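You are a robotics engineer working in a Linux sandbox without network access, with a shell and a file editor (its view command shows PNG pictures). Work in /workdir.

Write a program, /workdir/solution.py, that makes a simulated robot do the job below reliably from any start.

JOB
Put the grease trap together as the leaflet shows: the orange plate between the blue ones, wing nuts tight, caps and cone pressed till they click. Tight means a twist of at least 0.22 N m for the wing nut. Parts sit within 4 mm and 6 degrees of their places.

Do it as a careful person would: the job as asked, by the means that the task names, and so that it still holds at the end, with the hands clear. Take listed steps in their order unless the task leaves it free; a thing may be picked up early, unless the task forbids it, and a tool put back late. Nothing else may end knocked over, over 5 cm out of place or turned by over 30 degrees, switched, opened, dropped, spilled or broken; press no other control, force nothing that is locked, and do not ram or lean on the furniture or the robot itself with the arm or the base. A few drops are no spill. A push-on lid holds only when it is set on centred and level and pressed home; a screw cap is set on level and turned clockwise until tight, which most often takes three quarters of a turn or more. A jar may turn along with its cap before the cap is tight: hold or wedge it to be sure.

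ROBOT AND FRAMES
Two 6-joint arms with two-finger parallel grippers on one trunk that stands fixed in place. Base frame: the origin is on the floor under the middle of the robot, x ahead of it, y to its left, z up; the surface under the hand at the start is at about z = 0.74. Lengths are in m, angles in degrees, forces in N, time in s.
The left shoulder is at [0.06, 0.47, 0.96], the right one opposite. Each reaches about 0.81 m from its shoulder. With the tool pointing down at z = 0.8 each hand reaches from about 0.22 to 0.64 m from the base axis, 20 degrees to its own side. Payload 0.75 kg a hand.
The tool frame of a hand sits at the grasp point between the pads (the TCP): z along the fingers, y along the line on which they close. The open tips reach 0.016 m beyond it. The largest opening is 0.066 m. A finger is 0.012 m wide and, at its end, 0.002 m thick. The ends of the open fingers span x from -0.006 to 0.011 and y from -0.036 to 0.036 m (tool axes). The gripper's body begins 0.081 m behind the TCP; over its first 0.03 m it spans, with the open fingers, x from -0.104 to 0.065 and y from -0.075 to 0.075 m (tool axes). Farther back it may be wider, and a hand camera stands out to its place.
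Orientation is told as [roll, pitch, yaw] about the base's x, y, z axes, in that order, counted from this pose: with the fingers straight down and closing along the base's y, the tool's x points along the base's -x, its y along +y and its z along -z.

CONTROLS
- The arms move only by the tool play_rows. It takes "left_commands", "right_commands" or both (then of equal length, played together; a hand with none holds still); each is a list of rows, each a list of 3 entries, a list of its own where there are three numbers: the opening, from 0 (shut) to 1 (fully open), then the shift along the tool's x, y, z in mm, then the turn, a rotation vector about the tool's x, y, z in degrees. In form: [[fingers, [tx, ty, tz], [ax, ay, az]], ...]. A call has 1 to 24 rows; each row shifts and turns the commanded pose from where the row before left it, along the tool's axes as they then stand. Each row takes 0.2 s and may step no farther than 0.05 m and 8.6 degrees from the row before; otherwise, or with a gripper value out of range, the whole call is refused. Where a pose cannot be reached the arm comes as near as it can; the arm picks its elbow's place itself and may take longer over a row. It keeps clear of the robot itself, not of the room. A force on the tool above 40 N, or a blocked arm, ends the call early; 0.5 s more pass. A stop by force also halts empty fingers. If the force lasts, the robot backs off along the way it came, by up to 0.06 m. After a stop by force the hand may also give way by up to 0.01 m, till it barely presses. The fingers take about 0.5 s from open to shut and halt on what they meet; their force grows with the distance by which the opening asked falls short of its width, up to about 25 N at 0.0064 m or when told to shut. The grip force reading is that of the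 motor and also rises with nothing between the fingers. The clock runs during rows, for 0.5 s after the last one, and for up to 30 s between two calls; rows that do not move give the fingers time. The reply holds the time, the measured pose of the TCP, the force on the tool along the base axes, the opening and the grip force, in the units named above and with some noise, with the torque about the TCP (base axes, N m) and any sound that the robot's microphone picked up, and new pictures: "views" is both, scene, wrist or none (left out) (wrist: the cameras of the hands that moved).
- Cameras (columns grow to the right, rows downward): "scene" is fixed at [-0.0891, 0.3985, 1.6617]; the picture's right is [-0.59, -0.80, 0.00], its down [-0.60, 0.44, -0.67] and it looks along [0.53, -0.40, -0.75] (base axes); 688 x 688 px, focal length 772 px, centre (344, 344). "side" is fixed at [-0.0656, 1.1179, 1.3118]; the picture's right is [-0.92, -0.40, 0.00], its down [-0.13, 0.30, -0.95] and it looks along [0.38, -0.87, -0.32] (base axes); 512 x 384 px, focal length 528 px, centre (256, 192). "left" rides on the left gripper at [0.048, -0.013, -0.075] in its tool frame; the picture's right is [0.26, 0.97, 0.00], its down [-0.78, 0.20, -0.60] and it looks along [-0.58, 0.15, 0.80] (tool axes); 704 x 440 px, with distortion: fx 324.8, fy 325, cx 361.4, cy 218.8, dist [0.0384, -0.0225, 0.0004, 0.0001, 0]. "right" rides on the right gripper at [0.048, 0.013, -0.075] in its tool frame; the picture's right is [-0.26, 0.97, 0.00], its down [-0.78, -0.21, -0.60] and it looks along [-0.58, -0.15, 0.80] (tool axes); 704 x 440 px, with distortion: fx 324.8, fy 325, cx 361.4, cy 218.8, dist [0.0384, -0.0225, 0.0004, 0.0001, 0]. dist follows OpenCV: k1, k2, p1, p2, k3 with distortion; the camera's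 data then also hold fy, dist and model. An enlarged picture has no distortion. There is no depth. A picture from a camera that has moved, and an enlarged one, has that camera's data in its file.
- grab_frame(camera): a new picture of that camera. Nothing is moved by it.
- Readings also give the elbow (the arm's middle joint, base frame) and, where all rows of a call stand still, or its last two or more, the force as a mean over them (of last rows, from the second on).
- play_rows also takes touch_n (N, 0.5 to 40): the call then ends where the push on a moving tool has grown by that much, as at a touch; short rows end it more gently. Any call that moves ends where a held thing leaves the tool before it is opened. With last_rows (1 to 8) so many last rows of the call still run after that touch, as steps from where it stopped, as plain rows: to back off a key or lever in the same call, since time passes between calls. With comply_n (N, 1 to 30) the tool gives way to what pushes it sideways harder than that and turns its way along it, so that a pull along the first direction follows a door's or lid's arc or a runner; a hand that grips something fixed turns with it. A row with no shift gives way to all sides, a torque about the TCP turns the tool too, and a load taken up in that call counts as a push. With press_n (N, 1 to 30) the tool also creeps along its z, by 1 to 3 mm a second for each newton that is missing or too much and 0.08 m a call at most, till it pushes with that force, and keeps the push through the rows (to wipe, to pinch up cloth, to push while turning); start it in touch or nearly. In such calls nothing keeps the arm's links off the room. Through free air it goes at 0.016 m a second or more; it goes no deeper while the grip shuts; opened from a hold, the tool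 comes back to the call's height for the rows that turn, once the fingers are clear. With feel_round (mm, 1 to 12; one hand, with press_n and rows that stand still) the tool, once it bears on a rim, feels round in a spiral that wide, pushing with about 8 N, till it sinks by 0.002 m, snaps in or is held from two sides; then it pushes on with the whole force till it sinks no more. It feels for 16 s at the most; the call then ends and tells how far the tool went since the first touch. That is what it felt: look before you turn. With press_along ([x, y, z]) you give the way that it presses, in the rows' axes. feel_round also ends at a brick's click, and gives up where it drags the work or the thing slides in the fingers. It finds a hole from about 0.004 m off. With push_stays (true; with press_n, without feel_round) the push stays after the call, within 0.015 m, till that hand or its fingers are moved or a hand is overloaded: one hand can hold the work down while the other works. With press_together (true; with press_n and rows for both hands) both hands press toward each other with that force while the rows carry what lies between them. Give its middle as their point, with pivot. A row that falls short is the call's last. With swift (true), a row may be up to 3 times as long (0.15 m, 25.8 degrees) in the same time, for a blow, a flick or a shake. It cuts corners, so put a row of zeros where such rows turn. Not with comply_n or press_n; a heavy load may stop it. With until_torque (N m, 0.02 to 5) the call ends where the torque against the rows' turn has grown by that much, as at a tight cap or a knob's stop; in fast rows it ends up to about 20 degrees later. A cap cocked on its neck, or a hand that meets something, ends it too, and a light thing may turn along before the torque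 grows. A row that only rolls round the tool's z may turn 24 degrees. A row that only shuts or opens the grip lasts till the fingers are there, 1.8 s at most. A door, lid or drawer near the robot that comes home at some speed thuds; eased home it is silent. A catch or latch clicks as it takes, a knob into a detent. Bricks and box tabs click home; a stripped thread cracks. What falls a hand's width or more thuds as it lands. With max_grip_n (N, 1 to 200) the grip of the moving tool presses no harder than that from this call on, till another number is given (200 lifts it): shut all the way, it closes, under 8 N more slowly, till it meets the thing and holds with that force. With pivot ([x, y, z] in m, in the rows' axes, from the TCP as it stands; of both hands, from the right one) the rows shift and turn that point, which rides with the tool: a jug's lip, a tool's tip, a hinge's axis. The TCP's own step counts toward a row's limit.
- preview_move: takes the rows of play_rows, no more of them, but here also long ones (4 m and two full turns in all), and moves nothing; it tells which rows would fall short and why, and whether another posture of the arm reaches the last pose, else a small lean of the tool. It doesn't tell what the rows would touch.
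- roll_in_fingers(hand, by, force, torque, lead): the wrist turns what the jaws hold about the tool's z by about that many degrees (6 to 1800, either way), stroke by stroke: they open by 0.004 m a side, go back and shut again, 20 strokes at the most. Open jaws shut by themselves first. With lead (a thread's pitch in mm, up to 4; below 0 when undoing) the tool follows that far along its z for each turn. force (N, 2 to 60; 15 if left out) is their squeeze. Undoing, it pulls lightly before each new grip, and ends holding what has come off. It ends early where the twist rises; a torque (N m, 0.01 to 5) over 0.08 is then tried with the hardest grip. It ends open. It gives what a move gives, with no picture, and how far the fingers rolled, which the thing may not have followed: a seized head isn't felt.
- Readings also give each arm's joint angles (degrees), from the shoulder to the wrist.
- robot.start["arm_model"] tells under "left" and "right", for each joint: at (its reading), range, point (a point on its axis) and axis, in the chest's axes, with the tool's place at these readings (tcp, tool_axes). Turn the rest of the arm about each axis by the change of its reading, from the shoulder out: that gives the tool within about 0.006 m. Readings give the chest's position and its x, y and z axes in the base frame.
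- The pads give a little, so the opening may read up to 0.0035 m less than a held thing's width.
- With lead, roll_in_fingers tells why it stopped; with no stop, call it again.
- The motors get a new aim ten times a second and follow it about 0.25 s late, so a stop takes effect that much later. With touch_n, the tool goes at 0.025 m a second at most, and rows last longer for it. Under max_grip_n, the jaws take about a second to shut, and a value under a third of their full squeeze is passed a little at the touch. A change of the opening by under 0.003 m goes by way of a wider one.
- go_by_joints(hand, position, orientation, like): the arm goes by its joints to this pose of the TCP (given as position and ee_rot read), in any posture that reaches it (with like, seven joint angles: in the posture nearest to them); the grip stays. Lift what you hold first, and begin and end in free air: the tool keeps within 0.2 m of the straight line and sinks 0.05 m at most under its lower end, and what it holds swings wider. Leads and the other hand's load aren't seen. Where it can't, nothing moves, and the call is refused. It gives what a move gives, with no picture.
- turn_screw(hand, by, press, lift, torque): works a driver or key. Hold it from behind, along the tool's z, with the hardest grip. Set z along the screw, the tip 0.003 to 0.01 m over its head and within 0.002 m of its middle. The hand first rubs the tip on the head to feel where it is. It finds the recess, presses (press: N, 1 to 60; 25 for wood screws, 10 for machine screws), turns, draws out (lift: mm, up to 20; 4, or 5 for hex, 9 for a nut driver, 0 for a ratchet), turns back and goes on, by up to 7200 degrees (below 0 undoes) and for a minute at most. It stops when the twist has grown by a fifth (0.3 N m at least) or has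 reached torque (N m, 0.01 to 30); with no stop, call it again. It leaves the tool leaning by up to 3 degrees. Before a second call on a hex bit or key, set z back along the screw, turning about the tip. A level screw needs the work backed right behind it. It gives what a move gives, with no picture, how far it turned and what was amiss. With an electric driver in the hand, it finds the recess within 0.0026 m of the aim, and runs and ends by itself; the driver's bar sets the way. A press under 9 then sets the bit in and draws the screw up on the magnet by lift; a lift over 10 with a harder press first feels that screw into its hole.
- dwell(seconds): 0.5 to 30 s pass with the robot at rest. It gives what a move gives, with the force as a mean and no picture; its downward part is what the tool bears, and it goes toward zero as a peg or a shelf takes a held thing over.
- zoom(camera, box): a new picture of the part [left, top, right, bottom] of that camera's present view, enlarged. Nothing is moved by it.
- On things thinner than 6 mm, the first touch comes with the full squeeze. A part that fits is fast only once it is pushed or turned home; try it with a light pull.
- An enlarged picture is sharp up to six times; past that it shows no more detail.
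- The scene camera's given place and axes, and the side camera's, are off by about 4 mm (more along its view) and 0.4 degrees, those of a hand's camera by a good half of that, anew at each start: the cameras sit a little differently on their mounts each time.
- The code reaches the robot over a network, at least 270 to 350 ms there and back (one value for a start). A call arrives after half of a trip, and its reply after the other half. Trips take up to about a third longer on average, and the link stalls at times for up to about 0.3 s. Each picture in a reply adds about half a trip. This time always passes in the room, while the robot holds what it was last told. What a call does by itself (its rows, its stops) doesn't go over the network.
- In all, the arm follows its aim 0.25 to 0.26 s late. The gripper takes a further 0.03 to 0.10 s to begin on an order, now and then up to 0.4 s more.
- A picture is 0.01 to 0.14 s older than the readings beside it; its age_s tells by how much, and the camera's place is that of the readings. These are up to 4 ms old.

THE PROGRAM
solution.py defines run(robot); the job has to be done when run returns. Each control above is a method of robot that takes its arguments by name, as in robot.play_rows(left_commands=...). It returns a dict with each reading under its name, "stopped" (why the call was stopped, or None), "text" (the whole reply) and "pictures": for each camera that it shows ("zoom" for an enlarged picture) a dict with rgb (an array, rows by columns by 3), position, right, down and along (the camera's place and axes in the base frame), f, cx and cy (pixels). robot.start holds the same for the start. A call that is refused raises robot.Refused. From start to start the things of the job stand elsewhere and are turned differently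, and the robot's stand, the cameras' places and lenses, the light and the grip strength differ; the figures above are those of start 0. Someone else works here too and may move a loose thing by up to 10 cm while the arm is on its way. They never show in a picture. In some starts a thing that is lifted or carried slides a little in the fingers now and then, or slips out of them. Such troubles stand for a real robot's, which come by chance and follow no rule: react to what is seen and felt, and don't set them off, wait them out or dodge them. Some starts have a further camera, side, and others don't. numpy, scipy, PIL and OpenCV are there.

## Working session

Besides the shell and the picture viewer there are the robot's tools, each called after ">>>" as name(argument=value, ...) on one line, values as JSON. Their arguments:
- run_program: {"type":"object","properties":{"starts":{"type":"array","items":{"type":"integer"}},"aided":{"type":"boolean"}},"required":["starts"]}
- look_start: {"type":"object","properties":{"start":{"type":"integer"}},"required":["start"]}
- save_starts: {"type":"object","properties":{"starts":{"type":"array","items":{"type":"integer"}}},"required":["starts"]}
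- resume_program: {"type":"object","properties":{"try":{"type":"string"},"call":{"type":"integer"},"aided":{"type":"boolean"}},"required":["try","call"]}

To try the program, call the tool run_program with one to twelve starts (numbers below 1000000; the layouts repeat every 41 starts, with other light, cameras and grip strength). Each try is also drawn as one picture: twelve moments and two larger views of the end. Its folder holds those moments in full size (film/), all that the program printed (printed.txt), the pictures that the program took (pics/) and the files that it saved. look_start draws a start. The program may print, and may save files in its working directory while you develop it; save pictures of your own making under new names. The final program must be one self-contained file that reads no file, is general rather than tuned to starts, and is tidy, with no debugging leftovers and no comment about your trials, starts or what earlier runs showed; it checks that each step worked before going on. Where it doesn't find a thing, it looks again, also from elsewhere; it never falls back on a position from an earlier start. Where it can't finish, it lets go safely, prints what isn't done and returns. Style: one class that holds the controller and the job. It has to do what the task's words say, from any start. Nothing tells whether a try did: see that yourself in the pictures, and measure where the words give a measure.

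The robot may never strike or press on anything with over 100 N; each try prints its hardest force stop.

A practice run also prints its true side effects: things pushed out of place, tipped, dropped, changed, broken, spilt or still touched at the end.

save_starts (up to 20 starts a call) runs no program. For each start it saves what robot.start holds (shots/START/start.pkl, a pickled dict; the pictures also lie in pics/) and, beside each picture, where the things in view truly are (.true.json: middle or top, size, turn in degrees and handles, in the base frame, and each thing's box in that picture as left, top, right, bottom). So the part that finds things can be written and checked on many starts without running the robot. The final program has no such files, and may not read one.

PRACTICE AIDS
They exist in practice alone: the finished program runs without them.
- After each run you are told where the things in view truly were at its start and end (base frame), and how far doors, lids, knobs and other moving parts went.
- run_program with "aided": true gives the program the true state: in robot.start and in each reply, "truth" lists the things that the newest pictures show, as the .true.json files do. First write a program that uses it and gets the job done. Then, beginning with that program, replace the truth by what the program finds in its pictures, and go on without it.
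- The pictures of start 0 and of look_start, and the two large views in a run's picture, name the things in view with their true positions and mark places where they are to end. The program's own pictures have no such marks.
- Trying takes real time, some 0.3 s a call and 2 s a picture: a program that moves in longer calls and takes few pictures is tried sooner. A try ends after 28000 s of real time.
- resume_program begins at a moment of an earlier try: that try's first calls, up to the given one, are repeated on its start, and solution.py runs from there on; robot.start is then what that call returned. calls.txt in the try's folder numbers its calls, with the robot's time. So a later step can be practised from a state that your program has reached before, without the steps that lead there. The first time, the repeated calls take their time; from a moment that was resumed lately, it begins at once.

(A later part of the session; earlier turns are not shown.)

```bash
cd /workdir && cat src/i_find.py src/j_handle.py
```

```text
    # ------------------------------------------------------------ finding things

    def viewpoints(self):
        """Names one camera after another, once it is ready to show the bench."""
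        for hand in HANDS:
            self.park(hand)
        yield from sorted(self.lenses.keys() - set(HANDS))
        for hand in HANDS[::-1]:
            for pose in LOOKOUTS[hand]:
                self.travel(hand, pose)
                yield hand
            self.park(hand)

    def figures(self, name):
        """A thing's shape with what rides on it, or may ride on it."""
        loads = [{n: body.place for n, body in self.bodies.items() if body.holder == name}]
        if name == "rack" and self.bench is None:
            loads = [dict(zip(np.array(RACKED)[order], RACK_SLOTS)) for order in ([0, 1, 2], [0, 2, 1])]
        for riders in loads:
            shape = joined((shape_of(name), UPRIGHT), *[(shape_of(n), place) for n, place in riders.items()])
            yield Record(shape=shape, riders=riders)

    def stand(self, name, pose, root):
        """Enters a thing as standing level on the bench near this pose."""
        self.add(name, frame([*pose[:2, 3], BENCH], rz(heading(pose))), root)

    def confirm(self, view, camera, name, figure, guess):
        """Enters a thing near a guess if an enlarged picture bears that out."""
        shape, others = figure.shape, [(shape_of(n), pose) for n, pose in self.layout().items()]
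        gain = self.gain(camera + " camera", guess[:3, 3])
        root = np.linalg.cholesky(gain @ self.cov @ gain.T + FIND_ERROR ** 2)
        rough = fit([view], shape, guess, root, others, rounds=2)
        if rough.match < 0.33:
            return False
        close = self.picture(camera, box_round(shape, rough.pose))
        ways = (0, 180) if name in ("tank", "lid") else (0,)
        best = max((fit([close], shape, frame(guess[:3, 3], rz(way) @ guess[:3, :3]), root, others) for way in ways),
                   key=lambda found: found.match)
        if best.match < 0.5 or best.count < 40:
            return False
        self.stand(name, best.pose, FIND_ERROR)
        for rider, place in figure.riders.items():
            self.add(rider, place, SEAT_ERROR, name)
        self.lost -= {name, *figure.riders}
        for own in (name, *figure.riders):
            self.measure(close, camera, own)
        return True

    def spot(self, view, camera, name):
        """Searches a picture for a lost thing, first round its last place."""
        view = Record(**vars(view) | {"pose": self.pose(camera + " camera"), "blind": view.blind.copy()})
        blot(view, [apply(pose, shape_of(n).points) for n, pose in self.layout().items()], 1)
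        last = self.pose(name)[:2, 3]
        for area in ([last + [[-0.13], [0.13]]] if self.bench is not None else []) + [WORK_AREA]:
            guesses = [(guess.score, guess.pose, figure) for figure in self.figures(name)
                       for guess in search(view, figure.shape, PERIODS.get(sort_of(name), 0), area, UPRIGHT)]
            for _, pose, figure in sorted(guesses, key=lambda g: -g[0])[:3]:
                if self.confirm(view, camera, name, figure, pose):
                    return True
        return False

    def landings(self, view, name, area):
        """Poses in which a fallen part may have come to rest: straight under where it fell, or tumbled."""
        shape, last, tank = shape_of(name), self.fallen[name], self.corners_of("tank")[:, :2]
        depth = apply(last, shape.points)[:, 2].min() - BENCH
        poses = [lifted(last, -down) for down in np.linspace(depth, 0, int(abs(depth) / 0.014) + 2)]
        rests = [(UPRIGHT, PERIODS.get(sort_of(name), 0))] + [(rest, 360) for rest in tumbled(name)]
        floors = [(area, 0), (np.array([tank.min(0), tank.max(0)]), (RIM + LID * ("lid" in self.seated)) / 1000)]
        return poses + [guess.pose for within, height in floors for rest, period in rests
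                        for guess in search(view, shape, period, within, lifted(rest, height), 2)]

    def hunt(self, camera, name):
        """Searches new pictures for a part that may lie anyhow, first near to where it fell."""
        shape, layout = shape_of(name), self.layout()
        others = [(shape_of(n), pose) for n, pose in layout.items()]

        def fitted(view, guess, rounds):
            pivot = apply(guess, shape.middle)
            gain = self.gain(camera + " camera", pivot)
            found = fit([view], shape, guess, np.linalg.cholesky(gain @ self.cov @ gain.T + FALL_ERROR ** 2), others, pivot, rounds)
            refuted = any(np.all(np.abs(difference(found.pose, pose)) < [0.012] * 3 + [0.3, 0.3, 4]) for pose in self.refuted)
            found.merit = found.match * min(found.count / 100, 3) ** 0.15 * (not refuted)
            return found

        self.fallen.setdefault(name, self.pose(name))
        for area in (self.fallen[name][:2, 3] + [[-0.15], [0.15]], WORK_AREA):
            view = self.picture(camera, corners(*area.T * 1000, (BENCH * 1000, BENCH * 1000 + 130)))
            blot(view, [apply(pose, own.points) for own, pose in others if own.paints[0] == shape.paints[0]], 1)
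            tables, best = paint_tables(view, shape.paints[:1]), None
            rough = [fitted(view, guess, 2) for guess in self.landings(view, name, area)]
            for found in rough:
                found.colour = likeness(view, tables, shape, found.pose, others)
            for guess in sorted(rough, key=lambda found: -found.merit * found.colour)[:4]:
                if guess.match > 0.33 and guess.colour > 0.35:
                    if best is None or distance(best.pose, guess.pose) > shape.radius:
                        close = self.picture(camera, box_round(shape, guess.pose, 0.02))
                    found = fitted(close, guess.pose, 3)
                    found.merit, found.view = found.merit * guess.colour, close
                    best = found if best is None or found.merit > best.merit else best
            if best and best.match > 0.45 and best.merit > 0:
                self.add(name, best.pose, carried(inv(frame(axes=best.pose[:3, :3])), np.zeros(3)) @ FALL_ERROR)
                self.lost.remove(name)
                self.measure(best.view, camera, name)
                return

    def examine(self, name):
        """Takes a close look at a fallen part, which tells how it lies or that it isn't there."""
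        middle = apply(self.pose(name), shape_of(name).middle)
        hand = min(HANDS, key=lambda hand: np.linalg.norm(middle - SHOULDER[hand]))
        self.clear_for(hand)
        pose = lookout_for(hand, middle)
        while clearance(self.layout(), hand, pose, WIDEST) < 0.02 and pose[2, 3] < 1.05:
            pose = drawn_in(hand, lifted(pose, 0.02), 0.58)
        self.travel(hand, pose)
        found, pose = self.look(hand, name)[name], self.pose(name)
        if found.count > 60 and not found.good:
            self.refuted.append(pose)
            self.lost.add(name)
            raise Setback(f"that wasn't the {name}")
        if lean_of(pose) < 7 and abs(pose[2, 3] - BENCH) < 0.003:
            self.stand(name, pose, SET_ERROR)

    def find_lost(self):
        """Looks for all that is lost, from one viewpoint after another."""
        sought = sorted(self.lost)
        for camera in self.viewpoints():
            view = self.picture(camera)
            for name in self.layout():
                if name in ("tank", "lid", "rack"):
                    self.measure(view, camera, name)
            for name in THINGS:
                if name in self.lost and name not in self.fallen and not self.bodies[name].holder:
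                    self.spot(view, camera, name)
                if name in self.lost and name in SEATS and self.bench is not None:
                    self.hunt(camera, name)
            if not self.lost:
                break
        else:
            raise Setback("these can't be found: " + ", ".join(sorted(self.lost)))
        for name in sought:
            if name in self.fallen:
                self.examine(name)

    def survey(self):
        """Finds the things and the bench's edges."""
        for hand in HANDS:
            self.picture(hand)
        self.find_lost()
        near = SHOULDER[hand_at(IN_END, self.pose("tank"))]
        if np.subtract(*[np.linalg.norm(self.pose(nut)[:3, 3] - near) for nut in NUTS]) > 0:
            self.bodies["nut in"], self.bodies["nut out"] = self.bodies["nut out"], self.bodies["nut in"]
        for hand in HANDS:
            self.park(hand)
        view, layout = self.picture("scene"), self.layout()
        points = {name: apply(pose, shape_of(name).points) for name, pose in layout.items()}
        blot(view, points.values(), 3)
        feet = np.vstack([own[own[:, 2] < BENCH + 0.003, :2] for own in points.values()])
        area = np.array([feet.min(0), [points["tank"][:, 0].max(), feet[:, 1].max()]])
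        self.bench = np.array([[bench_edge(view, area, 0, -1), bench_edge(view, area, 1, -1)],
                               [area[1, 0], bench_edge(view, area, 1, 1)]])
    # ------------------------------------------------------------ handling parts

    def park(self, hand):
        """Takes an empty hand out of the way and out of the scene camera's view of the bench."""
        arm = self.arms[hand]
        if not arm.parked:
            arm.grip = 1.0
            self.travel(hand, out_of_view(hand, self.lenses["scene"]))
            arm.parked = True

    def clear_for(self, hand):
        """Parks the other hand; a hand's first outing begins with a look from a safe height to learn its errors."""
        self.park(OTHER[hand])
        if not self.arms[hand].calibrated:
            self.travel(hand, LOOKOUTS[hand][0])
            self.look(hand)
            self.arms[hand].calibrated = True

    def take(self, plan):
        """Picks a part up in the planned grip, unless it turns out to have fallen into its seat."""
        name, hand, part = plan.name, plan.hand, kind_of(plan.name)
        self.clear_for(hand)
        expected = self.pose(name)
        clear = self.top_of(name) - apply(expected @ plan.grip, TIPS)[:, 2].min() + 0.007
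        self.arms[hand].grip = 1.0
        self.travel(hand, drawn_in(hand, lifted(expected @ plan.grip, clear + 0.028), REACH))
        self.check(hand, name)
        if self.fallen.pop(name, None) is not None and plan.place is not None and part.home and self.sits(name):
            return self.note_seated(name)
        goal, others = self.pose(name) @ plan.grip, without(self.layout(), name)
        if clearance(others, hand, lifted(goal, 0.002), wide_for(plan.width)) < -0.002:
            raise Setback(f"there is no room for the fingers round the {name}")
        self.arms[hand].grip = wide_for(plan.width) / WIDEST
        self.settle(hand, lifted(goal, clear), 0.002)
        self.settle(hand, goal, 0.0012)
        if plan.shallow:
            self.lower(hand, goal, 0.0055, 0.0015)
        self.set_opening(0, hand)
        if not -0.005 < self.arms[hand].opening - plan.width < 0.004:
            raise Setback(f"the fingers missed the {name}")
        stand = self.bodies[name].holder
        self.hand_over(name, hand)
        self.plan = plan
        if stand:
            self.doubt(stand, JOLT)
        self.bodies[name].place = squared_up(self.bodies[name].place, plan.grip)
        self.doubt(name, carried(inv(self.bodies[name].place) @ frame(PAD), np.zeros(3)) @ GRIP_ERROR)
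        rise, cloud = part.rise, apply(self.pose(name), shape_of(name).cloud)
        while rise < part.entry and gap_to(others, cloud + [0, 0, rise], 0.004) < 0:
            rise += 0.01
        self.glide(hand, lifted(self.tool(hand), rise), 0.012, rest=2)
        self.look(hand, name)

    def lower(self, hand, goal, depth, step=0.003):
        """Lowers a hand along the upright through a pose, to that depth under it at most, till it bears.

        Returns how high over the pose it came to rest.
        """
        height = aim = self.tool(hand)[2, 3] - goal[2, 3]
        while aim > -depth:
            before, aim = height, max(aim - step, -depth)
            self.drive({hand: [lifted(goal, aim)]}, free=False)
            height = self.tool(hand)[2, 3] - goal[2, 3]
            if height > aim + 0.008 or (before - height < 0.5 * step and self.arms[hand].load[2] > 6.5):
                break
        return height

    def press(self, hand, force):
        """Presses straight down, feeling round for the way in."""
        arm = self.arms[hand]
        below = chain(hand, self.readings_for(hand, lifted(self.tool(hand), -0.02))).tool
        way = (inv(arm.read) @ below)[:3, 3]
        self.call("play_rows", **{hand + "_commands": [[arm.grip, [0, 0, 0], [0, 0, 0]]] * 4}, press_n=force,
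                  feel_round=4, press_along=(way / np.linalg.norm(way)).tolist())
        arm.adrift = True
        self.anchor(hand)

    def withdraw(self, hand, top):
        """Lifts open fingers straight up till they are clear of that height."""
        tool = self.tool(hand)
        clear = max(top - apply(tool, TIPS)[:, 2].min() + 0.008, 0.002)
        while clear < 0.06 and clearance(self.layout(), hand, lifted(tool, clear), WIDEST) < 0:
            clear += 0.004
        self.glide(hand, lifted(tool, clear), 0.008)
        self.arms[hand].grip = 1.0
        self.glide(hand, drawn_in(hand, lifted(tool, clear + 0.025), REACH), rest=2)

    def let_go(self, plan):
        """Eases off, opens the fingers and lifts them clear of the part."""
        name, hand = plan.name, plan.hand
        self.drive({hand: [self.tool(hand)]}, free=False)
        self.hand_over(name, None)
        self.plan = None
        self.set_opening(plan.width + 2 * GAP_TO_LEAVE, hand)
        self.withdraw(hand, self.top_of(name))

    def set_down(self, plan):
        """Puts the held part on the planned spot; one that isn't stood on the bench is then looked for anew."""
        name, hand = plan.name, plan.hand
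        self.travel(hand, lifted(plan.goal @ inv(self.bodies[name].place), kind_of(name).rise))
        self.look(hand, name)
        goal = plan.goal @ inv(self.bodies[name].place)
        self.settle(hand, lifted(goal, kind_of(name).rise - 0.008), 0.002, self.bodies[name].place[:3, 3])
        self.glide(hand, lifted(goal, 0.004))
        self.lower(hand, goal, 0.009)
        self.let_go(plan)
        if lean_of(plan.goal) < 3 and plan.goal[2, 3] < BENCH + 0.003:
            self.stand(name, self.pose(name), SET_ERROR)
            self.look(hand, name)
        else:
            self.mislay(name)

    def haul(self, plan):
        """Draws the tank along its way with both hands, its near edge lifted so that it can't tip."""
        for hand in HANDS:
            if not self.arms[hand].calibrated:
                self.clear_for(hand)
        for hand, hold in plan.holds.items():
            self.arms[hand].grip = 1.0
            self.travel(hand, drawn_in(hand, lifted(self.pose("tank") @ hold, 0.05), REACH))
            self.check(hand, "tank")
            self.arms[hand].grip = wide_for(WALL) / WIDEST
            self.settle(hand, lifted(self.pose("tank") @ hold, 0.022), 0.002)
            self.settle(hand, self.pose("tank") @ hold, 0.0012)
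        self.set_opening(0, *HANDS)
        self.lost.add("tank")
        start, holds = self.pose("tank"), {hand: inv(self.pose("tank")) @ self.tool(hand) for hand in HANDS}
        here, lag, raise_by = start, np.zeros(6), 0.014
        self.drive({hand: [lifted(start @ hold, raise_by * s) for s in eased(4)] for hand, hold in holds.items()}, free=False)
        for goal in plan.way[1:] + plan.way[-1:] * 2:
            before, here = here, twist(lag, goal[:3, 3]) @ goal
            self.drive({hand: [lifted(blend(before, here, s) @ hold, raise_by) for s in np.arange(1, 5) / 4]
                        for hand, hold in holds.items()}, free=False)
            tank = level_pose([self.tool(hand)[:3, 3] for hand in HANDS], [holds[hand][:3, 3] for hand in HANDS])
            lag = np.clip(lag + 0.6 * difference(goal, tank), [-0.03] * 3 + [-0.15] * 3, [0.03] * 3 + [0.15] * 3)
        self.drive({hand: [blend(lifted(here, raise_by), tank, s) @ hold for s in eased(5)] for hand, hold in holds.items()}, free=False)
        self.drive({hand: [self.tool(hand)] for hand in HANDS}, free=False)
        tank = level_pose([self.tool(hand)[:3, 3] for hand in HANDS], [holds[hand][:3, 3] for hand in HANDS])
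        self.set_opening(wide_for(WALL), *HANDS)
        self.stand("tank", tank, spread([0.004, 0.004, 0.00015], [0.05, 0.05, 2]))
        self.lost.remove("tank")
        for hand in HANDS:
            self.glide(hand, lifted(self.tool(hand), 0.045), 0.008)
            self.set_opening(WIDEST, hand)
            self.check(hand, "tank")
```

```bash
cd /workdir && cat src/k_fit.py src/l_job.py src/z_run.py; cat dev/devjob.py
```

```text
    # ------------------------------------------------------------ fitting parts

    def over_seat(self, plan, height=0.0):
        """The hand's pose that has its part so high over the seat."""
        return lifted(self.pose(SEATS[plan.name].host) @ plan.place @ inv(self.bodies[plan.name].place), height)

    def height_of(self, plan):
        """How high the part is over its seat."""
        return self.offset_of(plan.name)[2, 3]

    def study(self, plan):
        """Measures the held part and its seat from both sides; either may turn out to have moved."""
        name, host = plan.name, SEATS[plan.name].host
        mouth = lifted(self.pose(host) @ plan.place, kind_of(name).gate)
        points = np.vstack([self.corners_of(name), box_round(shape_of(name), mouth, 0.04)])
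        names = list(dict.fromkeys(("tank", host, name)))
        looks = [self.look("scene", *names, marks=(), points=points), self.look(plan.hand, *names, marks=())]
        if not any(fits[own].good for fits in looks for own in names[:-1]):
            if any(fits[own].count > 60 and fits[own].match < 0.3 for fits in looks for own in names[:-1]):
                self.lost.add("tank")
                raise Setback("the tank is not where it was")
        if not any(fits[name].good for fits in looks):
            raise Setback(f"the {name} has slid in the fingers")

    def close_in(self, plan):
        """Comes down to just over the seat's mouth in short steps, so that the joints' friction acts as further down."""
        hand, gate = plan.hand, kind_of(plan.name).gate
        self.settle(hand, self.over_seat(plan, gate + 0.01), 0.002, self.bodies[plan.name].place[:3, 3])
        self.study(plan)
        for height in (0.008, 0.0055, 0.003):
            self.drive({hand: [self.over_seat(plan, gate + height)]})
        self.settle(hand, self.over_seat(plan, gate + 0.003), 0.0008, self.bodies[plan.name].place[:3, 3])

    def slide_home(self, plan):
        """Lets a loose part down into its seat; tells whether it got there."""
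        hand, part = plan.hand, kind_of(plan.name)
        if self.lower(hand, self.over_seat(plan, part.gate), 0.011) > -0.004:
            return False
        if part.gate > 0.03:
            self.lower(hand, self.over_seat(plan, plan.drop + 0.004), 0, 0.01)
        if not plan.drop:
            self.lower(hand, self.over_seat(plan), 0.009)
        if self.height_of(plan) > part.home + 1.2 * plan.drop:
            self.look(hand, plan.name, "tank", marks=())
        return self.height_of(plan) < part.home + 1.2 * plan.drop

    def press_home(self, plan):
        """Presses a close-fitting part into its seat, harder each time; tells whether it got there."""
        part, clicks = kind_of(plan.name), self.clicks
        for force in part.press:
            self.press(plan.hand, force)
            if self.clicks > clicks:
                return True
            self.look(plan.hand, plan.name, SEATS[plan.name].host, marks=())
            if part.home and self.height_of(plan) < part.home:
                return True
            if self.height_of(plan) > part.gate - 0.002:
                break
        return False

    def insert(self, plan):
        """Brings the held part over its seat and puts it in."""
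        name, hand, part = plan.name, plan.hand, kind_of(plan.name)
        self.travel(hand, self.over_seat(plan, part.entry))
        if not self.look(hand, SEATS[name].host, name)[SEATS[name].host].good:
            self.study(plan)
        for _ in range(3):
            self.close_in(plan)
            if self.press_home(plan) if part.press else self.slide_home(plan):
                return
            self.study(plan)
            self.glide(hand, lifted(self.tool(hand), part.gate + 0.008 - self.height_of(plan)), 0.008, free=False)
        raise Setback(f"the {name} doesn't go into its place")

    def offset_of(self, name):
        """A part's pose as seen from its seat."""
        return inv(self.pose(SEATS[name].host) @ SEATS[name].places[0]) @ self.pose(name)

    def sits(self, name):
        offset = self.offset_of(name)
        return np.linalg.norm(offset[:2, 3]) < 0.004 and offset[2, 3] < kind_of(name).home + 0.0005 and lean_of(offset) < 5.5

    def put_in_seat(self, name):
        """Enters a part as riding in its seat; a nut keeps its height and heading."""
        place, offset = SEATS[name].places[0], self.offset_of(name)
        if name in NUTS:
            place = place @ frame([0, 0, offset[2, 3]], rz(heading(offset)))
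        self.add(name, place, SEAT_ERROR, SEATS[name].host)

    def note_seated(self, name):
        if self.bodies[name].holder != SEATS[name].host:
            self.put_in_seat(name)
        (self.threaded if name in NUTS else self.seated).append(name)

    def inspect(self, name, hand):
        """Sees whether a part has stayed in its seat, with a second camera if the first doesn't show that."""
        fits, place = [], self.bodies[name].place
        for camera, points in ((hand, None), ("scene", self.corners_of(name, 0.05))):
            self.add(name, place, SEAT_ERROR, SEATS[name].host)
            fits.append(self.look(camera, name, points=points)[name])
            if fits[-1].good and self.sits(name):
                return
        if any(found.good or found.count > 60 for found in fits):
            self.mislay(name)
            raise Setback(f"the {name} doesn't sit in its place")

    def leave_seated(self, plan):
        """Lets go of a part in its seat; one that has clicked in needs no further look."""
        name = plan.name
        if name in NUTS:
            self.start_thread(plan)
        self.let_go(plan)
        self.put_in_seat(name)
        self.doubt("tank", JOLT / 2)
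        if kind_of(name).home:
            self.inspect(name, plan.hand)
        self.note_seated(name)

    # ------------------------------------------------------------ wing nuts

    def start_thread(self, plan):
        """Gives the held nut its first turn, with a light push."""
        hand, axis, start = plan.hand, self.pose(plan.name)[:3, 3], self.tool(plan.hand)
        angles = np.radians(np.arange(7.5, max(100 - self.arms[hand].q[5], 30), 7.5))
        self.drive({hand: [lifted(twist(np.r_[0, 0, 0, 0, 0, -angle], axis) @ start, -0.002) for angle in angles]},
                   free=False)

    def nut_grip(self, name, hand):
        """The hand's pose round a nut's hub, just over the lid and with the wrist wound back."""
        nut, lid = self.pose(name), self.pose("tank") @ SEATS[name].places[0]
        poses = [frame([*nut[:2, 3], lid[2, 3]], rz(heading(nut) + turn)) @ NUT_GRIP for turn in (0, 180)]
        return min(poses, key=lambda tool: abs(joints_for(hand, tool)[5] + 75))

    def twist_of(self, hand):
        """The torque (N m) with which a hand turns clockwise."""
        arm = self.arms[hand]
        return -arm.load[3:] @ arm.read[:3, 2]

    def draw_tight(self, hand):
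        """Turns on in small steps, the hub slipping till the wings bear on the fingers; tells whether it got tight."""
        arm = self.arms[hand]
        for _ in range(12):
            stopped = self.play({hand: rolled(arm.aim, 6, 7)}, 3)
            if self.twist_of(hand) > TIGHT:
                return True
            if stopped:
                raise Setback(f"the turn was stopped: {stopped}")
        return False

    def stroke(self, name, hand):
        """Grips a nut, turns it half round and winds the open hand back; tells whether the nut is tight instead."""
        arm, body = self.arms[hand], self.bodies[name]
        arm.grip = NUT_OPENING / WIDEST
        self.settle(hand, self.nut_grip(name, hand), 0.0015)
        start, before = arm.aim, arm.q[5]
        low = lifted(start, -0.0015)
        snug = self.play({hand: [0, low, *rolled(low, 90 - before, 18)]}, 2, until_torque=0.15) or self.twist_of(hand) > SNUG
        self.anchor(hand)
        if not 0.014 < arm.opening < 0.023:
            self.doubt(name, HUB_SLIP)
            raise Setback(f"the fingers missed the hub of the {name}")
        tight = snug and self.draw_tight(hand)
        turned = arm.q[5] - before - 25 * tight
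        body.place = lifted(body.place @ frame(axes=rz(-turned)), -min(NUT_PITCH * turned / 360, self.slack_under(name)))
        self.doubt(name, HUB_SLIP if snug else STROKE_ERROR)
        self.doubt("tank", JOLT / 4)
        if tight:
            self.drive({hand: [self.tool(hand) @ frame(axes=rz(-6))]}, free=False)
            self.set_opening(NUT_OPENING, hand)
            return True
        back = joints_for(hand, self.nut_grip(name, hand))[5] - joints_for(hand, self.tool(hand))[5]
        self.play({hand: [NUT_OPENING, *rolled(arm.aim, back, 23), start @ frame(axes=rz(arm.q[5] + back - before))]}, 1)
        self.anchor(hand)
        if snug:
            self.look(hand, name, marks=("lid",))
        return False

    def slack_under(self, name):
        """How far a nut has yet to go down to the lid."""
        return max(self.bodies[name].place[2, 3] - SEATS[name].places[0][2, 3], 0)

    def tighten(self, name):
        """Screws a nut down till it takes the torque."""
        hand = hand_at(SEATS[name].end, self.pose("tank"))
        self.clear_for(hand)
        self.arms[hand].grip = 1.0
        self.travel(hand, lifted(self.nut_grip(name, hand), 0.03))
        self.check(hand, name)
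        for count in range(1, 25):
            tight = self.stroke(name, hand)
            if tight or count % 3 == 0:
                self.look(hand, name, marks=("lid",))
            if tight or (count >= 9 and self.slack_under(name) > 0.0065):
                break
        self.withdraw(hand, self.top_of(name))
        self.look(hand, name)
        if self.slack_under(name) > 0.0065:
            self.threaded.remove(name)
            raise Setback(f"the {name} hasn't caught its thread")
        if not tight or self.slack_under(name) > 0.003:
            raise Setback(f"the {name} isn't tight on the lid")
        self.seated.append(name)
    # ------------------------------------------------------------ the job

    def make_way(self):
        """Takes up one part that is in the tank's way or would end up out of reach, or else hauls the tank."""
        layout = self.layout()
        self.way = self.way or plan_haul(without(layout, *self.seated), self.bench)
        if self.way is None:
            raise Setback("the tank can't be brought within reach")
        loose = [name for name in SEATS if not self.bodies[name].holder]
        blocking = [name for name in loose if gap_to({name: layout[name]}, self.way.swept, 0.016) < 0]
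        later = without(layout, *blocking) | {"tank": self.way.way[-1]}
        moving = blocking + [name for name in loose if name not in blocking and not can_fit(later, name)]
        for name in moving:
            plan = plan_staging(layout, name, self.bench, without(later, *moving), [self.way.swept])
            if plan:
                return self.take(plan)
        if blocking:
            raise Setback(f"there is no room for the {blocking[0]}")
        way, self.way = self.way, None
        if np.linalg.norm(difference(way.way[0], way.way[-1]) * [1, 1, 0, 0, 0, 0.15]) > 0.015:
            self.haul(way)
        self.hauled = True

    def take_next(self, name):
        """Takes up the part whose turn it is, to fit it or first to bring it within reach."""
        layout = built_up_to(name, self.layout())
        plan = plan_fitting(layout, name) or plan_staging(layout, name, self.bench, without(layout, name), [])
        if plan is None:
            raise Setback(f"the {name} can't be taken up")
        self.take(plan)

    def deliver(self, plan):
        if plan.place is None:
            self.set_down(plan)
        else:
            self.insert(plan)
            self.leave_seated(plan)

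    def advance(self):
        """Does the next step."""
        name = next(name for name in SEATS if name not in self.seated)
        if self.bench is None:
            self.survey()
        elif self.plan:
            self.deliver(self.plan)
        elif self.lost:
            if self.lost & {"tank", "rack", "lid"}:
                self.way = None
            if "tank" in self.lost and "lid" not in self.seated:
                self.hauled = False
            self.find_lost()
        elif not self.hauled:
            self.make_way()
        elif name in self.threaded:
            self.tighten(name)
        else:
            self.take_next(name)

    def mislay(self, name):
        """Notes that a part has left its holder and may lie anywhere, in any way."""
        self.hand_over(name, None)
        self.lost.add(name)
        self.fallen[name], self.refuted = self.pose(name), []
        self.threaded = [nut for nut in self.threaded if nut != name]

    def recover(self):
        """After a setback, finds out what the hands still hold and lifts the empty ones clear."""
        plan = self.plan
        for hand in HANDS:
            self.anchor(hand)
        if plan:
            self.call("dwell", seconds=0.5)
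            if self.arms[plan.hand].opening < 0.002:
                self.mislay(plan.name)
                self.plan = None
            else:
                self.doubt(plan.name, self.slack_of(plan.name))
                plan.failures += 1
                if plan.failures == 2 or self.lost:
                    plan.goal, plan.place = plan.origin, None
        low = [hand for hand in HANDS if not self.held_by(hand) and self.tool(hand)[2, 3] < 0.93]
        for hand in low:
            self.drive({hand: [self.tool(hand)]}, free=False)
            self.set_opening(self.arms[hand].opening + 2 * GAP_TO_LEAVE, hand)
        for hand in low:
            self.withdraw(hand, self.tool(hand)[2, 3])

    def work(self):
        """Goes on step by step; gives up where many steps and setbacks bring no further part into its place."""
        shaken = False
        for count in range(len(SEATS)):
            patience = PATIENCE * (1 if count else 2)
            while len(self.seated) == count:
                if patience <= 0:
                    return
                try:
                    if shaken:
                        self.recover()
                    shaken, patience = False, patience - 1
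                    self.advance()
                except Setback as setback:
                    print("Setback:", setback)
                    shaken, patience = True, patience - 2

    def stand_clear(self):
        """Puts down what is still held and takes both hands away."""
        for _ in range(3):
            try:
                if len(self.seated) < len(SEATS):
                    self.recover()
                if self.plan:
                    self.plan.goal = self.plan.origin
                    self.set_down(self.plan)
                for hand in HANDS:
                    self.park(hand)
                return
            except Setback as setback:
                print("Setback:", setback)

    def run(self):
        self.work()
        self.stand_clear()
        undone = [name for name in SEATS if name not in self.seated]
        print("Not done: " + ", ".join(undone) if undone else "The grease trap is put together.")
def run(robot):
    GreaseTrapJob(robot).run()
from lib import *
KNOWN=('stopped','text','clock','pictures','truth','taken','chest')
class Dev(V.GreaseTrapJob):
    def __init__(s,robot,state=None):
        s.f=open('log.txt','w',buffering=1); s.n=0; s.npic=0; s.t0=time.time(); s.truth=[]; s.im=None; s.clock=0
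        if robot.start.get('clock',0)>0:
            here=np.r_[robot.start['left_position'],robot.start['right_position'],robot.start['left_joint angles'],robot.start['right_joint angles']] if 0 else np.r_[robot.start['left_position'],robot.start['right_position']]
            c=[(json.load(open(f)),f[:-5]+'.pkl') for f in sorted(glob.glob('/workdir/runs/*/cp_*.json'))][::-1]
            state=min(c,key=lambda x:round(np.abs(np.array(x[0]['at'])-here).sum()+abs(x[0]['clock']-robot.start['clock'])*.00002,4))[1]
            s.way,s.hauled,s.plan,s.threaded,s.clicks=None,False,None,[],0; print('resuming',state)
        if state:
            s.robot=robot; s.__dict__.update(pickle.load(open(state,'rb'))); s.take_readings(robot.start) if 'left_position' in robot.start else None
        else: super().__init__(robot)
    def say(s,*a): print(f'[{s.n} t{s.clock:.0f} r{time.time()-s.t0:.0f}]',*a,file=s.f)
    def checkpoint(s,tag,**extra):
        s.flush(); s.call('dwell',seconds=.5)
        d={k:v for k,v in s.__dict__.items() if k not in('robot','f','t0','im') and k[0]!='_'}; d.update(extra)
        pickle.dump(d,open(f'cp_{s.n}_t{s.clock:.1f}_{tag.replace(" ","_")}.pkl','wb')); s.say('CHECKPOINT',tag)
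        json.dump(dict(clock=s.clock,at=[float(v) for h in V.HANDS for v in s.arms[h].read[:3,3]]),open(f'cp_{s.n}_t{s.clock:.1f}_{tag.replace(" ","_")}.json','w'))
    def call(s,control,**a):
        s.n+=1
        r=super().call(control,**a); s.clock=r.get('clock',s.clock)
        if r.get('truth') and control in('zoom','grab_frame'): s.truth=r['truth']
        odd={k:v for k,v in r.items() if not k.startswith(('left_','right_','left joints','right joints')+KNOWN) and 'times' not in k}
        odd={k:v for k,v in odd.items() if 'joints allow' not in k and 'stops so far' not in k}
        if odd or r['stopped']: s.say('  !!',control,r['stopped'],odd)
        return r
    def flush(s):
        if s.im is not None:
            cv2.imwrite(s.imname,s.im,[1,88]); s.im=None; v=s._view
            pickle.dump(dict(name=s.imname,png=cv2.imencode('.png',v.rgb)[1],blind=cv2.imencode('.png',v.blind)[1],f=v.f,centre=v.centre,pose=v.pose,layout=s._layout,fits=s._fits),open('views.pkl','ab'))
    def picture(s,camera,points=None):
        s.flush(); s.npic+=1; s.imname=f'v{s.npic:03d}_{camera}.jpg'
        v=super().picture(camera,points); s.im=v.rgb[:,:,::-1].copy()
        e=cv2.morphologyEx(v.blind,cv2.MORPH_GRADIENT,np.ones((2,2),np.uint8))>0; s.im[e]=(255,0,255)
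        s.say('picture',s.imname); s._view=v; s._layout=s.layout(); s._fits={}; return v
    def measure(s,view,camera,name,slack=None):
        f=super().measure(view,camera,name,slack)
        if s.im is not None: view.pose=s.pose(camera+' camera'); s._layout=s.layout(); s._fits[name]=f.match
        if f.count>=12:
            t=''
            if name not in V.HANDS:
                P=s.pose(name); sh=V.shape_of(name); c=V.apply(P,(sh.low+sh.high)/2)
                c_=[x for x in s.truth if NAMES.get(x['name'])==name.split()[0]]
                if c_:
                    x=min(c_,key=lambda x:np.linalg.norm(x['centre']-c)); t=f"| est-true {(c-x['centre'])*1000} yaw {V.wrap(V.heading(P)-x['yaw'],180):.0f} lean {V.lean_of(P):.1f}/{x['tilt']}"
                if s.im is not None:
                    view.pose=s.pose(camera+' camera'); draw(view,sh,P,[(V.shape_of(n),p) for n,p in V.without(s.layout(),name).items()],im=s.im,col=(0,255,255) if f.good else (0,0,255))
            s.say(f'   {name:10s} {"ok " if f.good else "BAD"} m{f.match:.2f} n{f.count} s{f.surprise:.0f} step {f.step[:3]*1000} {np.degrees(f.step[3:])}',t)
        return f
    def drive(s,paths,**k):
        super().drive(paths,**k)
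        for h,p in paths.items():
            d=V.difference(s.tool(h),p[-1]); a=s.arms[h]
            s.say(f' drive {h[0]} {len(p):2d} to {p[-1][:3,3].round(3)} miss {d[:3]*1000} {np.degrees(d[3:]).round(1)} F {a.load[:3]} op {a.opening*1000:.1f}',k if k else '')
    def set_opening(s,o,*hands):
        super().set_opening(o,*hands); s.say(' opening',round(o*1000,1),[round(s.arms[h].opening*1000,1) for h in hands])
    def survey_by_truth(s):
        sys.path.insert(0,'/workdir/tmp'); import lays
        t=[x for x in s.robot.start['truth']]; best=min(range(41),key=lambda st:sum(min(np.linalg.norm(np.subtract(x['centre'],y['centre'])) for y in lays.D[st]) for x in t))
        L=lays.layout(best)
        for n,T in L.items(): s.add(n,T,V.spread([.003,.003,.0003],[.05,.05,1.5]))
        s.lost=set()
        xt,yt=L['tank'][:2,3]; s.bench=np.array([[xt-.29,yt-.70],[xt+.12,yt+.70]])
    def confirm(s,view,camera,name,figure,guess):
        s.say('  confirm',name,camera,guess[:3,3].round(3),round(V.heading(guess)))
        r=super().confirm(view,camera,name,figure,guess); s.say('  ->',r); return r
    def report(s):
        t=[x for x in s.robot.start.get('truth',[])]+list(s.truth)
        for n,P in s.layout().items():
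            sh=V.shape_of(n); c=V.apply(P,sh.middle); c_=[x for x in t if NAMES.get(x['name'])==n.split()[0]]
            x=min(c_,key=lambda x:np.linalg.norm(x['centre']-c)) if c_ else None
            s.say(f'REPORT {n:10s}',P[:3,3].round(3),round(V.heading(P)),'' if x is None else f"est-true {(c-x['centre'])*1000} yaw {V.wrap(V.heading(P)-x['yaw']):.0f}")
        s.say('bench',s.bench.round(3).tolist(),'expected',(s.pose('tank')[:2,3]+np.array([[-.29,-.7],[.075,.7]])).round(3).tolist())
    def set_down(s,p): s.say('SET DOWN',p.name,p.hand,p.goal[:3,3].round(3)); super().set_down(p)
    def press(s,h,f): super().press(h,f); s.say('PRESS',f,'height',round(s.height_of(s.plan)*1000,1),'clicks',s.clicks,s.arms[h].load)
    def tighten(s,n): s.checkpoint('tighten '+n); s.say('TIGHTEN',n); super().tighten(n)
    def play(s,aims,rest=0,**o):
        r=super().play(aims,rest,**o)
        if 'until_torque' in o or rest==3:
            for h in aims: a=s.arms[h]; s.say(f' stroke q6 {a.q[5]:.1f} twist {s.twist_of(h):.2f} T {a.load[3:]} F {a.load[:3]} op {a.opening*1000:.1f} z {s.tool(h)[2,3]:.4f}')
        return r
    def take(s,p): s.say('TAKE',p.name,p.hand,'tilt',round(180-V.lean_of(p.goal@p.grip)),f'cost {p.cost:.1f}'); super().take(p)
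    def haul(s,p): s.checkpoint('haul'); s.say('HAUL',p.way[-1][:3,3]); super().haul(p)
    def insert(s,p): s.say('INSERT',p.name); super().insert(p); s.say('RESTS',round(s.height_of(p)*1000,1))
    def find_lost(s): s.say('FIND',s.lost); super().find_lost()
    def advance(s):
        n=(len(s.seated),s.bench is None,s.hauled)
        try: super().advance()
        except V.Setback as e: s.say('SETBACK',e); s.checkpoint('setback'); raise
        if (len(s.seated),s.bench is None,s.hauled)!=n: s.checkpoint(s.seated[-1] if s.seated else 'hauled' if s.hauled else 'surveyed')
    def recover(s):
        s.say('RECOVER')
        try: super().recover()
        except V.Setback as e: s.say('SETBACK in recover',e); raise
```

```bash
cd /workdir && cat dev/fake.py dev/build.py dev/sol_main.py tmp/sum.sh
```

```text
"""Kinematic stand-in for the robot: tests the planning and the job logic offline."""
import sys; sys.path.insert(0,'/workdir/dev'); sys.path.insert(0,'/workdir/tmp')
from lib import *
import lays
class Rob:
    class Refused(Exception): pass
class Fake(V.GreaseTrapJob):
    def __init__(s,st,seed=0,nudge=0.,slip=0.):
        r=Rob(); r.start=pickle.load(open(f'/workdir/shots/{st}/start.pkl','rb'))
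        s.rng=np.random.default_rng(seed*1000+st); s.t=0; s.calls=0; s.log=[]; s.W=lays.layout(st); s.on={n:None for n in s.W}
        for n in V.RACKED: s.put(n,s.W[n],'rack')
        xt,yt=s.W['tank'][:2,3]; s.B=np.array([[xt-.29,yt-.70],[xt+.12,yt+.70]]); s.nudge,s.slip=nudge,slip; s.warned=set(); s.tag=f'{st}_{seed}'; s.turns={}
        super().__init__(r)
        for a in s.arms.values(): a.mount_known=True
    def put(s,n,T,on=None): s.W[n]=V.inv(s.true(on))@T if on else T; s.on[n]=on
    def true(s,n):
        if n in V.HANDS: return s.tool(n)
        return s.true(s.on[n])@s.W[n] if s.on[n] else s.W[n]
    def truths(s): return {n:s.true(n) for n in s.W}
    def say(s,*a): s.log.append(' '.join(map(str,a)))
    def warn(s,w):
        if w not in s.warned: s.warned.add(w); s.say('<<'+w+'>>')
    def call(s,c,**a): s.t+=1; s.calls+=1; return {}
    def anchor(s,h): pass
    def go(s,h,T): s.note_pose(h,T); s.arms[h].aim=T
    def drive(s,paths,rest=1,free=True,push=None):
        n=max(map(len,paths.values())); s.t+=(n+rest)*.2+1.0*(n//24+1); s.calls+=n//24+1
        for k in range(n):
            for h,p in paths.items():
                T=p[min(k,len(p)-1)]; U=V.drawn_in(h,T)
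                if V.distance(T,U)>.003: s.warn(f'reach {h} {s.doing} {V.distance(T,U)*1000:.0f}')
                s.go(h,U); a=s.arms[h]; held=[m for m in s.W if s.on[m]==h]
                if not held and not s.pinch: a.opening=a.grip*V.WIDEST
                if free and k%2==0 and not s.pinch:
                    L=V.without(s.truths(),*held,s.doing.split(':')[-1])
                    if V.clearance(L,h,U,a.opening)<-.002: s.warn(f'touch {h} {s.doing} '+str([m for m in L if V.clearance({m:L[m]},h,U,a.opening)<-.002][:3])+f' op{a.opening*1000:.0f}')
                    if n>6:
                        c=lambda h:np.vstack([V.surface(q,V.ConvexHull(q).simplices,.03) for q in s.robot_pieces(h)])
                        if V.distance(s.tool('left'),s.tool('right'))<.45 and k%4==0 and V.cKDTree(c('left')).query(c('right'))[0].min()<.015: s.warn(f'arms {s.doing}')
                if free and held and n>6 and s.rng.random()<s.slip/n:
                    s.drop(held[0]); a.opening=0; raise V.Setback('the held thing left the tool')
        if s.pinch: s.put('tank',V.level_pose([s.tool(h)[:3,3] for h in V.HANDS],[s.pinch[h] for h in V.HANDS]))
    pinch=None; doing=''
    def scatter(s,n,at,lo,hi,rest=np.eye(4)):
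        for k in range(400):
            a=s.rng.uniform(0,6.3); T=V.frame([*(at[:2,3]+s.rng.uniform(lo,hi+k*.0005)*np.array([np.cos(a),np.sin(a)])),V.BENCH],V.rz(V.heading(at)+s.rng.uniform(-20,20)))@rest
            p=V.apply(T,V.shape_of(n).cloud)
            if (p[:,:2]>s.B[0]+.01).all() and (p[:,:2]<s.B[1]+[.1,0]).all() and V.gap_to({m:U for m,U in s.truths().items() if m!=n and s.on[m]!=n},p,.01)>0 and not (np.abs(V.apply(V.inv(s.true('tank')),T[:3,3])[:2])<[.14,.08]).all()*(n!='tank'): return s.put(n,T)
    def drop(s,n):
        R=[np.eye(4)]+V.tumbled(n); k=1 if n in V.RACKED else 0 if n=='lid' else s.rng.integers(2) if n=='basket' else s.rng.integers(len(R)); s.say(f'*drop {n} {k}*'); s.scatter(n,s.true(n),0,.03,V.frame(axes=V.rz(s.rng.uniform(0,360)))@R[k])
    def set_opening(s,o,*hands):
        s.t+=1.6; s.calls+=1
        if o==0 and len(hands)==2: s.pinch={h:(V.inv(s.true('tank'))@s.tool(h))[:3,3] for h in hands}
        elif o: s.pinch=None
        for h in hands:
            a=s.arms[h]; a.grip=min(o/V.WIDEST,1); a.opening=min(o,V.WIDEST)
            if o==0 and s.pinch: a.opening=.0027
            if o==0 and not s.pinch and V.distance(s.true(s.p.name)@s.p.grip,s.tool(h))<.006: s.put(s.p.name,s.true(s.p.name),h); a.opening=s.p.width
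            for m in s.W:
                if o and s.on[m]==h:
                    s.put(m,V.lifted(s.true(m),-s.p.drop*(s.p.place is not None)),V.SEATS[m].host if s.p.place is not None else None)
                    if s.p.place is not None and m not in V.NUTS: s.W[m]=V.SEATS[m].places[0]
    def picture(s,camera,points=None): s.t+=.5; s.calls+=1; s.pics+=1
    pics=0
    def measure(s,view,camera,name,slack=None):
        T=s.true(name); ok=V.distance(T,s.pose(name))<.015
        b=s.bodies[name]
        if ok:
            T=T@V.twist(s.rng.standard_normal(6)*[.0003,.0003,.0001,.001,.001,.003],np.zeros(3))
            b.place=V.inv(s.pose(b.holder))@T if b.holder else T
        return V.Record(good=ok,count=200,match=.8 if ok else .05)
    def find_lost(s):
        for c in s.viewpoints(): break
        for n in sorted(s.lost,key=V.THINGS.index):
            h=s.on[n] if s.on[n] in s.W else None
            s.add(n,s.W[n] if h else s.true(n),V.FIND_ERROR,h)
        sought,s.lost=s.lost,set(); s.t+=5
        for n in sought:
            if n in s.fallen: s.examine(n)
    def survey(s): s.find_lost(); s.bench=s.B.copy(); s.t+=25
    def take(s,p):
        s.p=p; s.doing='take:'+p.name
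        if s.rng.random()<s.nudge and not s.on[p.name]: s.scatter(p.name,s.true(p.name),.05,.1); s.say(f'*nudge {p.name}*')
        s.say(f"{'' if p.place is not None else '>'}{p.name}:{p.hand[0]}{round(180-V.lean_of(p.goal@p.grip))}"); super().take(p)
    def deliver(s,p): s.doing='put:'+p.name; super().deliver(p)
    def haul(s,p):
        s.doing='haul:tank'
        if s.rng.random()<s.nudge: s.scatter('tank',s.true('tank'),.05,.1); s.say('*nudge tank*')
        s.say(f'HAUL{p.way[-1][:2,3].round(3)}@{s.t:.0f}'); super().haul(p)
    def lower(s,h,goal,depth,step=.003):
        to=-depth if depth==.011 else 0; n=int((s.tool(h)[2,3]-goal[2,3]-to)/step)+2
        s.go(h,V.lifted(goal,to)); s.t+=1.25*n; s.calls+=n; return to
    def press(s,h,f): s.go(h,s.over_seat(s.plan,.008*(s.plan.name in V.NUTS))); s.clicks+=1; s.t+=14
    def stroke(s,n,h):
        s.doing='turn:'+n; s.arms[h].grip=V.NUT_OPENING/V.WIDEST; s.settle(h,s.nut_grip(n,h)); s.t+=9; s.calls+=3; s.turns[n]=s.turns.get(n,0)+1
        s.put(n,V.lifted(s.true(n),-.0005)@V.frame(axes=V.rz(-170)),'tank'); s.measure(None,h,n); return s.turns[n]>=12
    def advance(s):
        try: super().advance()
        except V.Setback as e:
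            s.say(f'[{e}]')
            if 'left the tool' not in str(e) and 'not where' not in str(e):
                s.bad+=1
                if s.bad==1: pickle.dump({k:v for k,v in s.__dict__.items() if k not in('robot','lenses')},open(f'/workdir/tmp/fk/{s.tag}.pkl','wb'))
                if s.bad>2: raise RuntimeError('stop')
            raise
    bad=0
    def travel(s,h,goal): s.last=(h,s.tool(h),goal); super().travel(h,goal)
def one(a):
    import io,contextlib,traceback
    t0=time.time(); J=Fake(*a)
    with contextlib.redirect_stdout(io.StringIO()):
        try: J.run()
        except RuntimeError: pass
        except Exception: J.say(traceback.format_exc())
    ok=len(J.seated)==11
    print(f"{a[0]}/{a[1]} {'ok' if ok else 'FAIL'} t{J.t:.0f} c{J.calls} p{J.pics} cpu{time.time()-t0:.0f}",' '.join(J.log)[:900] if not ok or '-v' in sys.argv else ' '.join(l for l in J.log if l[0] in '<>[*H'),flush=True)
    return ok,J.t
if __name__=='__main__':
    from multiprocessing import Pool
    seed,nudge,slip=int(sys.argv[1]),float(sys.argv[2]),float(sys.argv[3]); sts=[int(x) for x in sys.argv[4:] if x!='-v'] or range(41)
    r=np.array(Pool(2).map(one,[(st,seed,nudge,slip) for st in sts],1)); print('ok',r[:,0].sum(),'of',len(r),'mean time',r[r[:,0]>0,1].mean())
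import sys; sys.path.insert(0,'/workdir/dev')
from lib import source
open('/workdir/solution.py','w').write(source())
import sys; sys.path.insert(0,'/workdir/dev')
from devjob import *
def run(robot):
    J=Dev(robot)
    try: J.run()
    finally: J.flush()
#!/bin/bash
for r in "$@"; do echo "== $r"; grep -hE "CHECKPOINT|TAKE|INSERT|SET DOWN|HAUL|TIGHTEN|FIND|SETBACK|RECOVER|!!|RESTS|PRESS" /workdir/runs/$r/log.txt | grep -v "grown by" | cut -c1-${W:-150}; done
```

```bash
cd /workdir && export OMP_NUM_THREADS=1 && timeout 570 python dev/fake.py 1 0.15 0.15 0 1 2 3 4 5 6 7 8 9 10 11 12 13 2>&1 | cut -c1-700
```

```text
1/1 FAIL t1326 c562 p94 cpu49 >basket:l0 >pipe:r10 >cap:r20 >nut in:l20 *drop nut in 0* [the held thing left the tool] >cone:r0 HAUL[0.39 0.02]@293 *nudge basket* basket:l0 [not where it was: basket] basket:l0 baffle in:l35 baffle out:l35 *drop baffle out 1* [the held thing left the tool] *nudge baffle out* baffle out:l48 [not where it was: baffle out] *nudge baffle out* baffle out:l42 [not where it was: baffle out] baffle out:l42 weir:l20 *drop weir 1* [the held thing left the tool] >weir:l2 weir:l54 pipe:r0 cap:r0 lid:r20 nut in:l0 nut out:r0 *drop nut out 1* [the held thing left the tool] [the nut out can't be taken up] [the nut out can't be taken up] [the nut out can't be taken up]
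0/1 FAIL t590 c237 p41 cpu53 >basket:l0 >pipe:r28 >cap:r10 *drop cap 0* [the held thing left the tool] >nut in:l10 >nut out:r20 *drop nut out 0* [the held thing left the tool] >nut out:r20 >cone:r0 HAUL[0.39 0.02]@408 basket:l0 *drop basket 1* [the held thing left the tool] basket:l42 [there is no clear way for the left hand] [there is no clear way for the left hand] basket:l42 [there is no clear way for the left hand]
3/1 FAIL t414 c150 p24 cpu44 >basket:l0 *drop basket 1* [the held thing left the tool] *nudge pipe* >pipe:r35 [not where it was: pipe] >pipe:r35 >cap:r20 >nut in:l20 *drop nut in 3* [the held thing left the tool] >nut out:r0 *drop nut out 2* [the held thing left the tool] >cone:r0 [there is no room for the nut in] [there is no room for the nut in] [there is no room for the nut in]
2/1 FAIL t1204 c554 p95 cpu67 >basket:l10 >pipe:l49 >cap:r20 >nut in:l20 >nut out:r10 >cone:r0 HAUL[0.39 0.02]@318 basket:l0 baffle in:l28 baffle out:l42 weir:l42 pipe:r0 cap:r0 *drop cap 2* [the held thing left the tool] >cap:r50 >cap:r35 cap:r0 lid:r20 nut in:l0 *nudge nut out* nut out:r0 [not where it was: nut out] [the nut out can't be taken up] [the nut out can't be taken up] [the nut out can't be taken up]
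4/1 ok t1663 c704 p123 cpu80 *nudge basket* >basket:l0 [not where it was: basket] >basket:l0 >pipe:r35 >cap:r10 >nut in:l0 >nut out:r20 >cone:r0 *drop cone 0* [the held thing left the tool] >vent:r0 HAUL[0.39 0.02]@395 *nudge basket* [not where it was: basket] *drop pipe 2* [the held thing left the tool] >pipe:r50 >pipe:r45 *nudge vent* [not where it was: vent]
5/1 ok t1631 c701 p125 cpu79 *nudge basket* >basket:l0 [not where it was: basket] *nudge basket* >basket:l0 [not where it was: basket] >basket:l0 >pipe:r10 >cap:r20 >nut in:l0 >cone:r0 >nut out:r0 *drop nut out 0* [the held thing left the tool] >nut out:r0 HAUL[0.39 0.02]@424 *drop pipe 0* [the held thing left the tool] *drop vent 2* [the held thing left the tool] >vent:r42 *nudge vent* [not where it was: vent] *nudge vent* [not where it was: vent]
6/1 FAIL t1123 c504 p86 cpu71 >basket:l0 *drop basket 1* [the held thing left the tool] *nudge cap* >cap:r20 [not where it was: cap] *nudge cap* >cap:r20 [not where it was: cap] >cap:r0 >nut in:l20 >cone:r0 >nut out:r10 HAUL[0.42 0.02]@347 basket:l42 baffle in:l20 baffle out:l35 weir:l28 pipe:r0 *drop pipe 2* [the held thing left the tool] >pipe:r48 *drop pipe 2* [the held thing left the tool] >pipe:r50 >pipe:r49 pipe:r0 *nudge cap* cap:r0 [not where it was: cap] cap:r0 lid:r20 nut in:l0 *drop nut in 2* [the held thing left the tool] [the nut in can't be taken up] [the nut in can't be taken up] [the nut in can't be taken up]
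7/1 ok t1483 c639 p112 cpu64 *nudge basket* >basket:l0 [not where it was: basket] >basket:l0 >cap:r10 >nut in:l20 >cone:r0 >nut out:r0 HAUL[0.39 0.02]@307 *drop basket 0* [the held thing left the tool] *drop pipe 0* [the held thing left the tool] *drop cap 0* [the held thing left the tool] *nudge vent* [not where it was: vent]
8/1 FAIL t643 c261 p45 cpu48 >basket:l28 >pipe:r49 >cap:r28 *nudge nut in* >nut in:l45 [not where it was: nut in] >nut in:l20 *nudge nut out* >nut out:r10 [not where it was: nut out] >nut out:r0 *drop nut out 2* [the held thing left the tool] >cone:r0 HAUL[ 0.42 -0.01]@402 basket:l0 *drop basket 0* [the held thing left the tool] *nudge basket* basket:l0 [not where it was: basket] basket:l0 baffle in:l20 *drop baffle in 1* [the held thing left the tool] [the baffle in can't be taken up] [the baffle in can't be taken up] [the baffle in can't be taken up]
9/1 FAIL t1474 c611 p102 cpu97 *nudge basket* >basket:l0 [not where it was: basket] >basket:l0 >cap:r28 *drop cap 1* [the held thing left the tool] >nut in:l0 >nut out:r0 *drop nut out 2* [the held thing left the tool] >cone:r0 *drop cone 2* [the held thing left the tool] >pipe:l42 >cap:r0 >cap:r49 *drop cap 2* [the held thing left the tool] >cap:r42 *drop cap 2* [the held thing left the tool] >cap:r48 *drop cap 0* [the held thing left the tool] >cone:r53 HAUL[0.39 0.02]@702 basket:l0 baffle in:l10 baffle out:l28 weir:l20 *nudge pipe* pipe:r0 [not where it was: pipe] pipe:r0 cap:r20 lid:r20 *drop lid 0* [the held thing left the tool] lid:r20 nut in:l0 [the nut out can't be taken up] [the nut
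11/1 ok t1927 c794 p139 cpu76 >basket:l0 *drop basket 0* [the held thing left the tool] >cap:r10 *drop cap 1* [the held thing left the tool] >cap:r0 >nut in:l20 >cone:r0 >pipe:l0 >pipe:r0 >cap:r35 >nut out:r0 HAUL[0.39 0.02]@506 *drop baffle out 1* [the held thing left the tool] *nudge pipe* [not where it was: pipe] *drop lid 0* [the held thing left the tool] *drop lid 0* [the held thing left the tool] *nudge lid* [not where it was: lid] *nudge lid* [not where it was: lid] *drop lid 0* [the held thing left the tool] *nudge cone* [not where it was: cone] *drop vent 2* [the held thing left the tool] *nudge vent* >vent:r48 [not where it was: vent] *nudge vent* [not where it was: vent]
10/1 FAIL t370 c140 p23 cpu150 *nudge cap* >cap:r20 [not where it was: cap] >cap:r0 >nut in:l0 *drop nut in 1* [the held thing left the tool] >nut out:r45 *nudge cone* >cone:r0 [not where it was: cone] >cone:r0 >vent:r0 [there is no room for the nut in] [there is no room for the nut in] [there is no room for the nut in]
12/1 FAIL t846 c396 p67 cpu26 >basket:l0 >pipe:r0 >cap:r10 >nut in:l35 *drop nut in 3* [the held thing left the tool] >cone:r0 HAUL[0.39 0.02]@327 *nudge basket* basket:l0 [not where it was: basket] basket:l0 baffle in:l49 baffle out:l42 weir:l28 pipe:r0 cap:r0 lid:r20 [the nut in can't be taken up] [the nut in can't be taken up] [the nut in can't be taken up]
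13/1 FAIL t286 c111 p20 cpu26 >basket:l0 >pipe:r0 >cap:r10 *drop cap 0* [the held thing left the tool] >nut in:r0 >nut in:l0 *drop nut in 3* [the held thing left the tool] [there is no room for the nut in] [there is no room for the nut in] [there is no room for the nut in]
ok 4.0 of 14 mean time 1676.1625000000008
```

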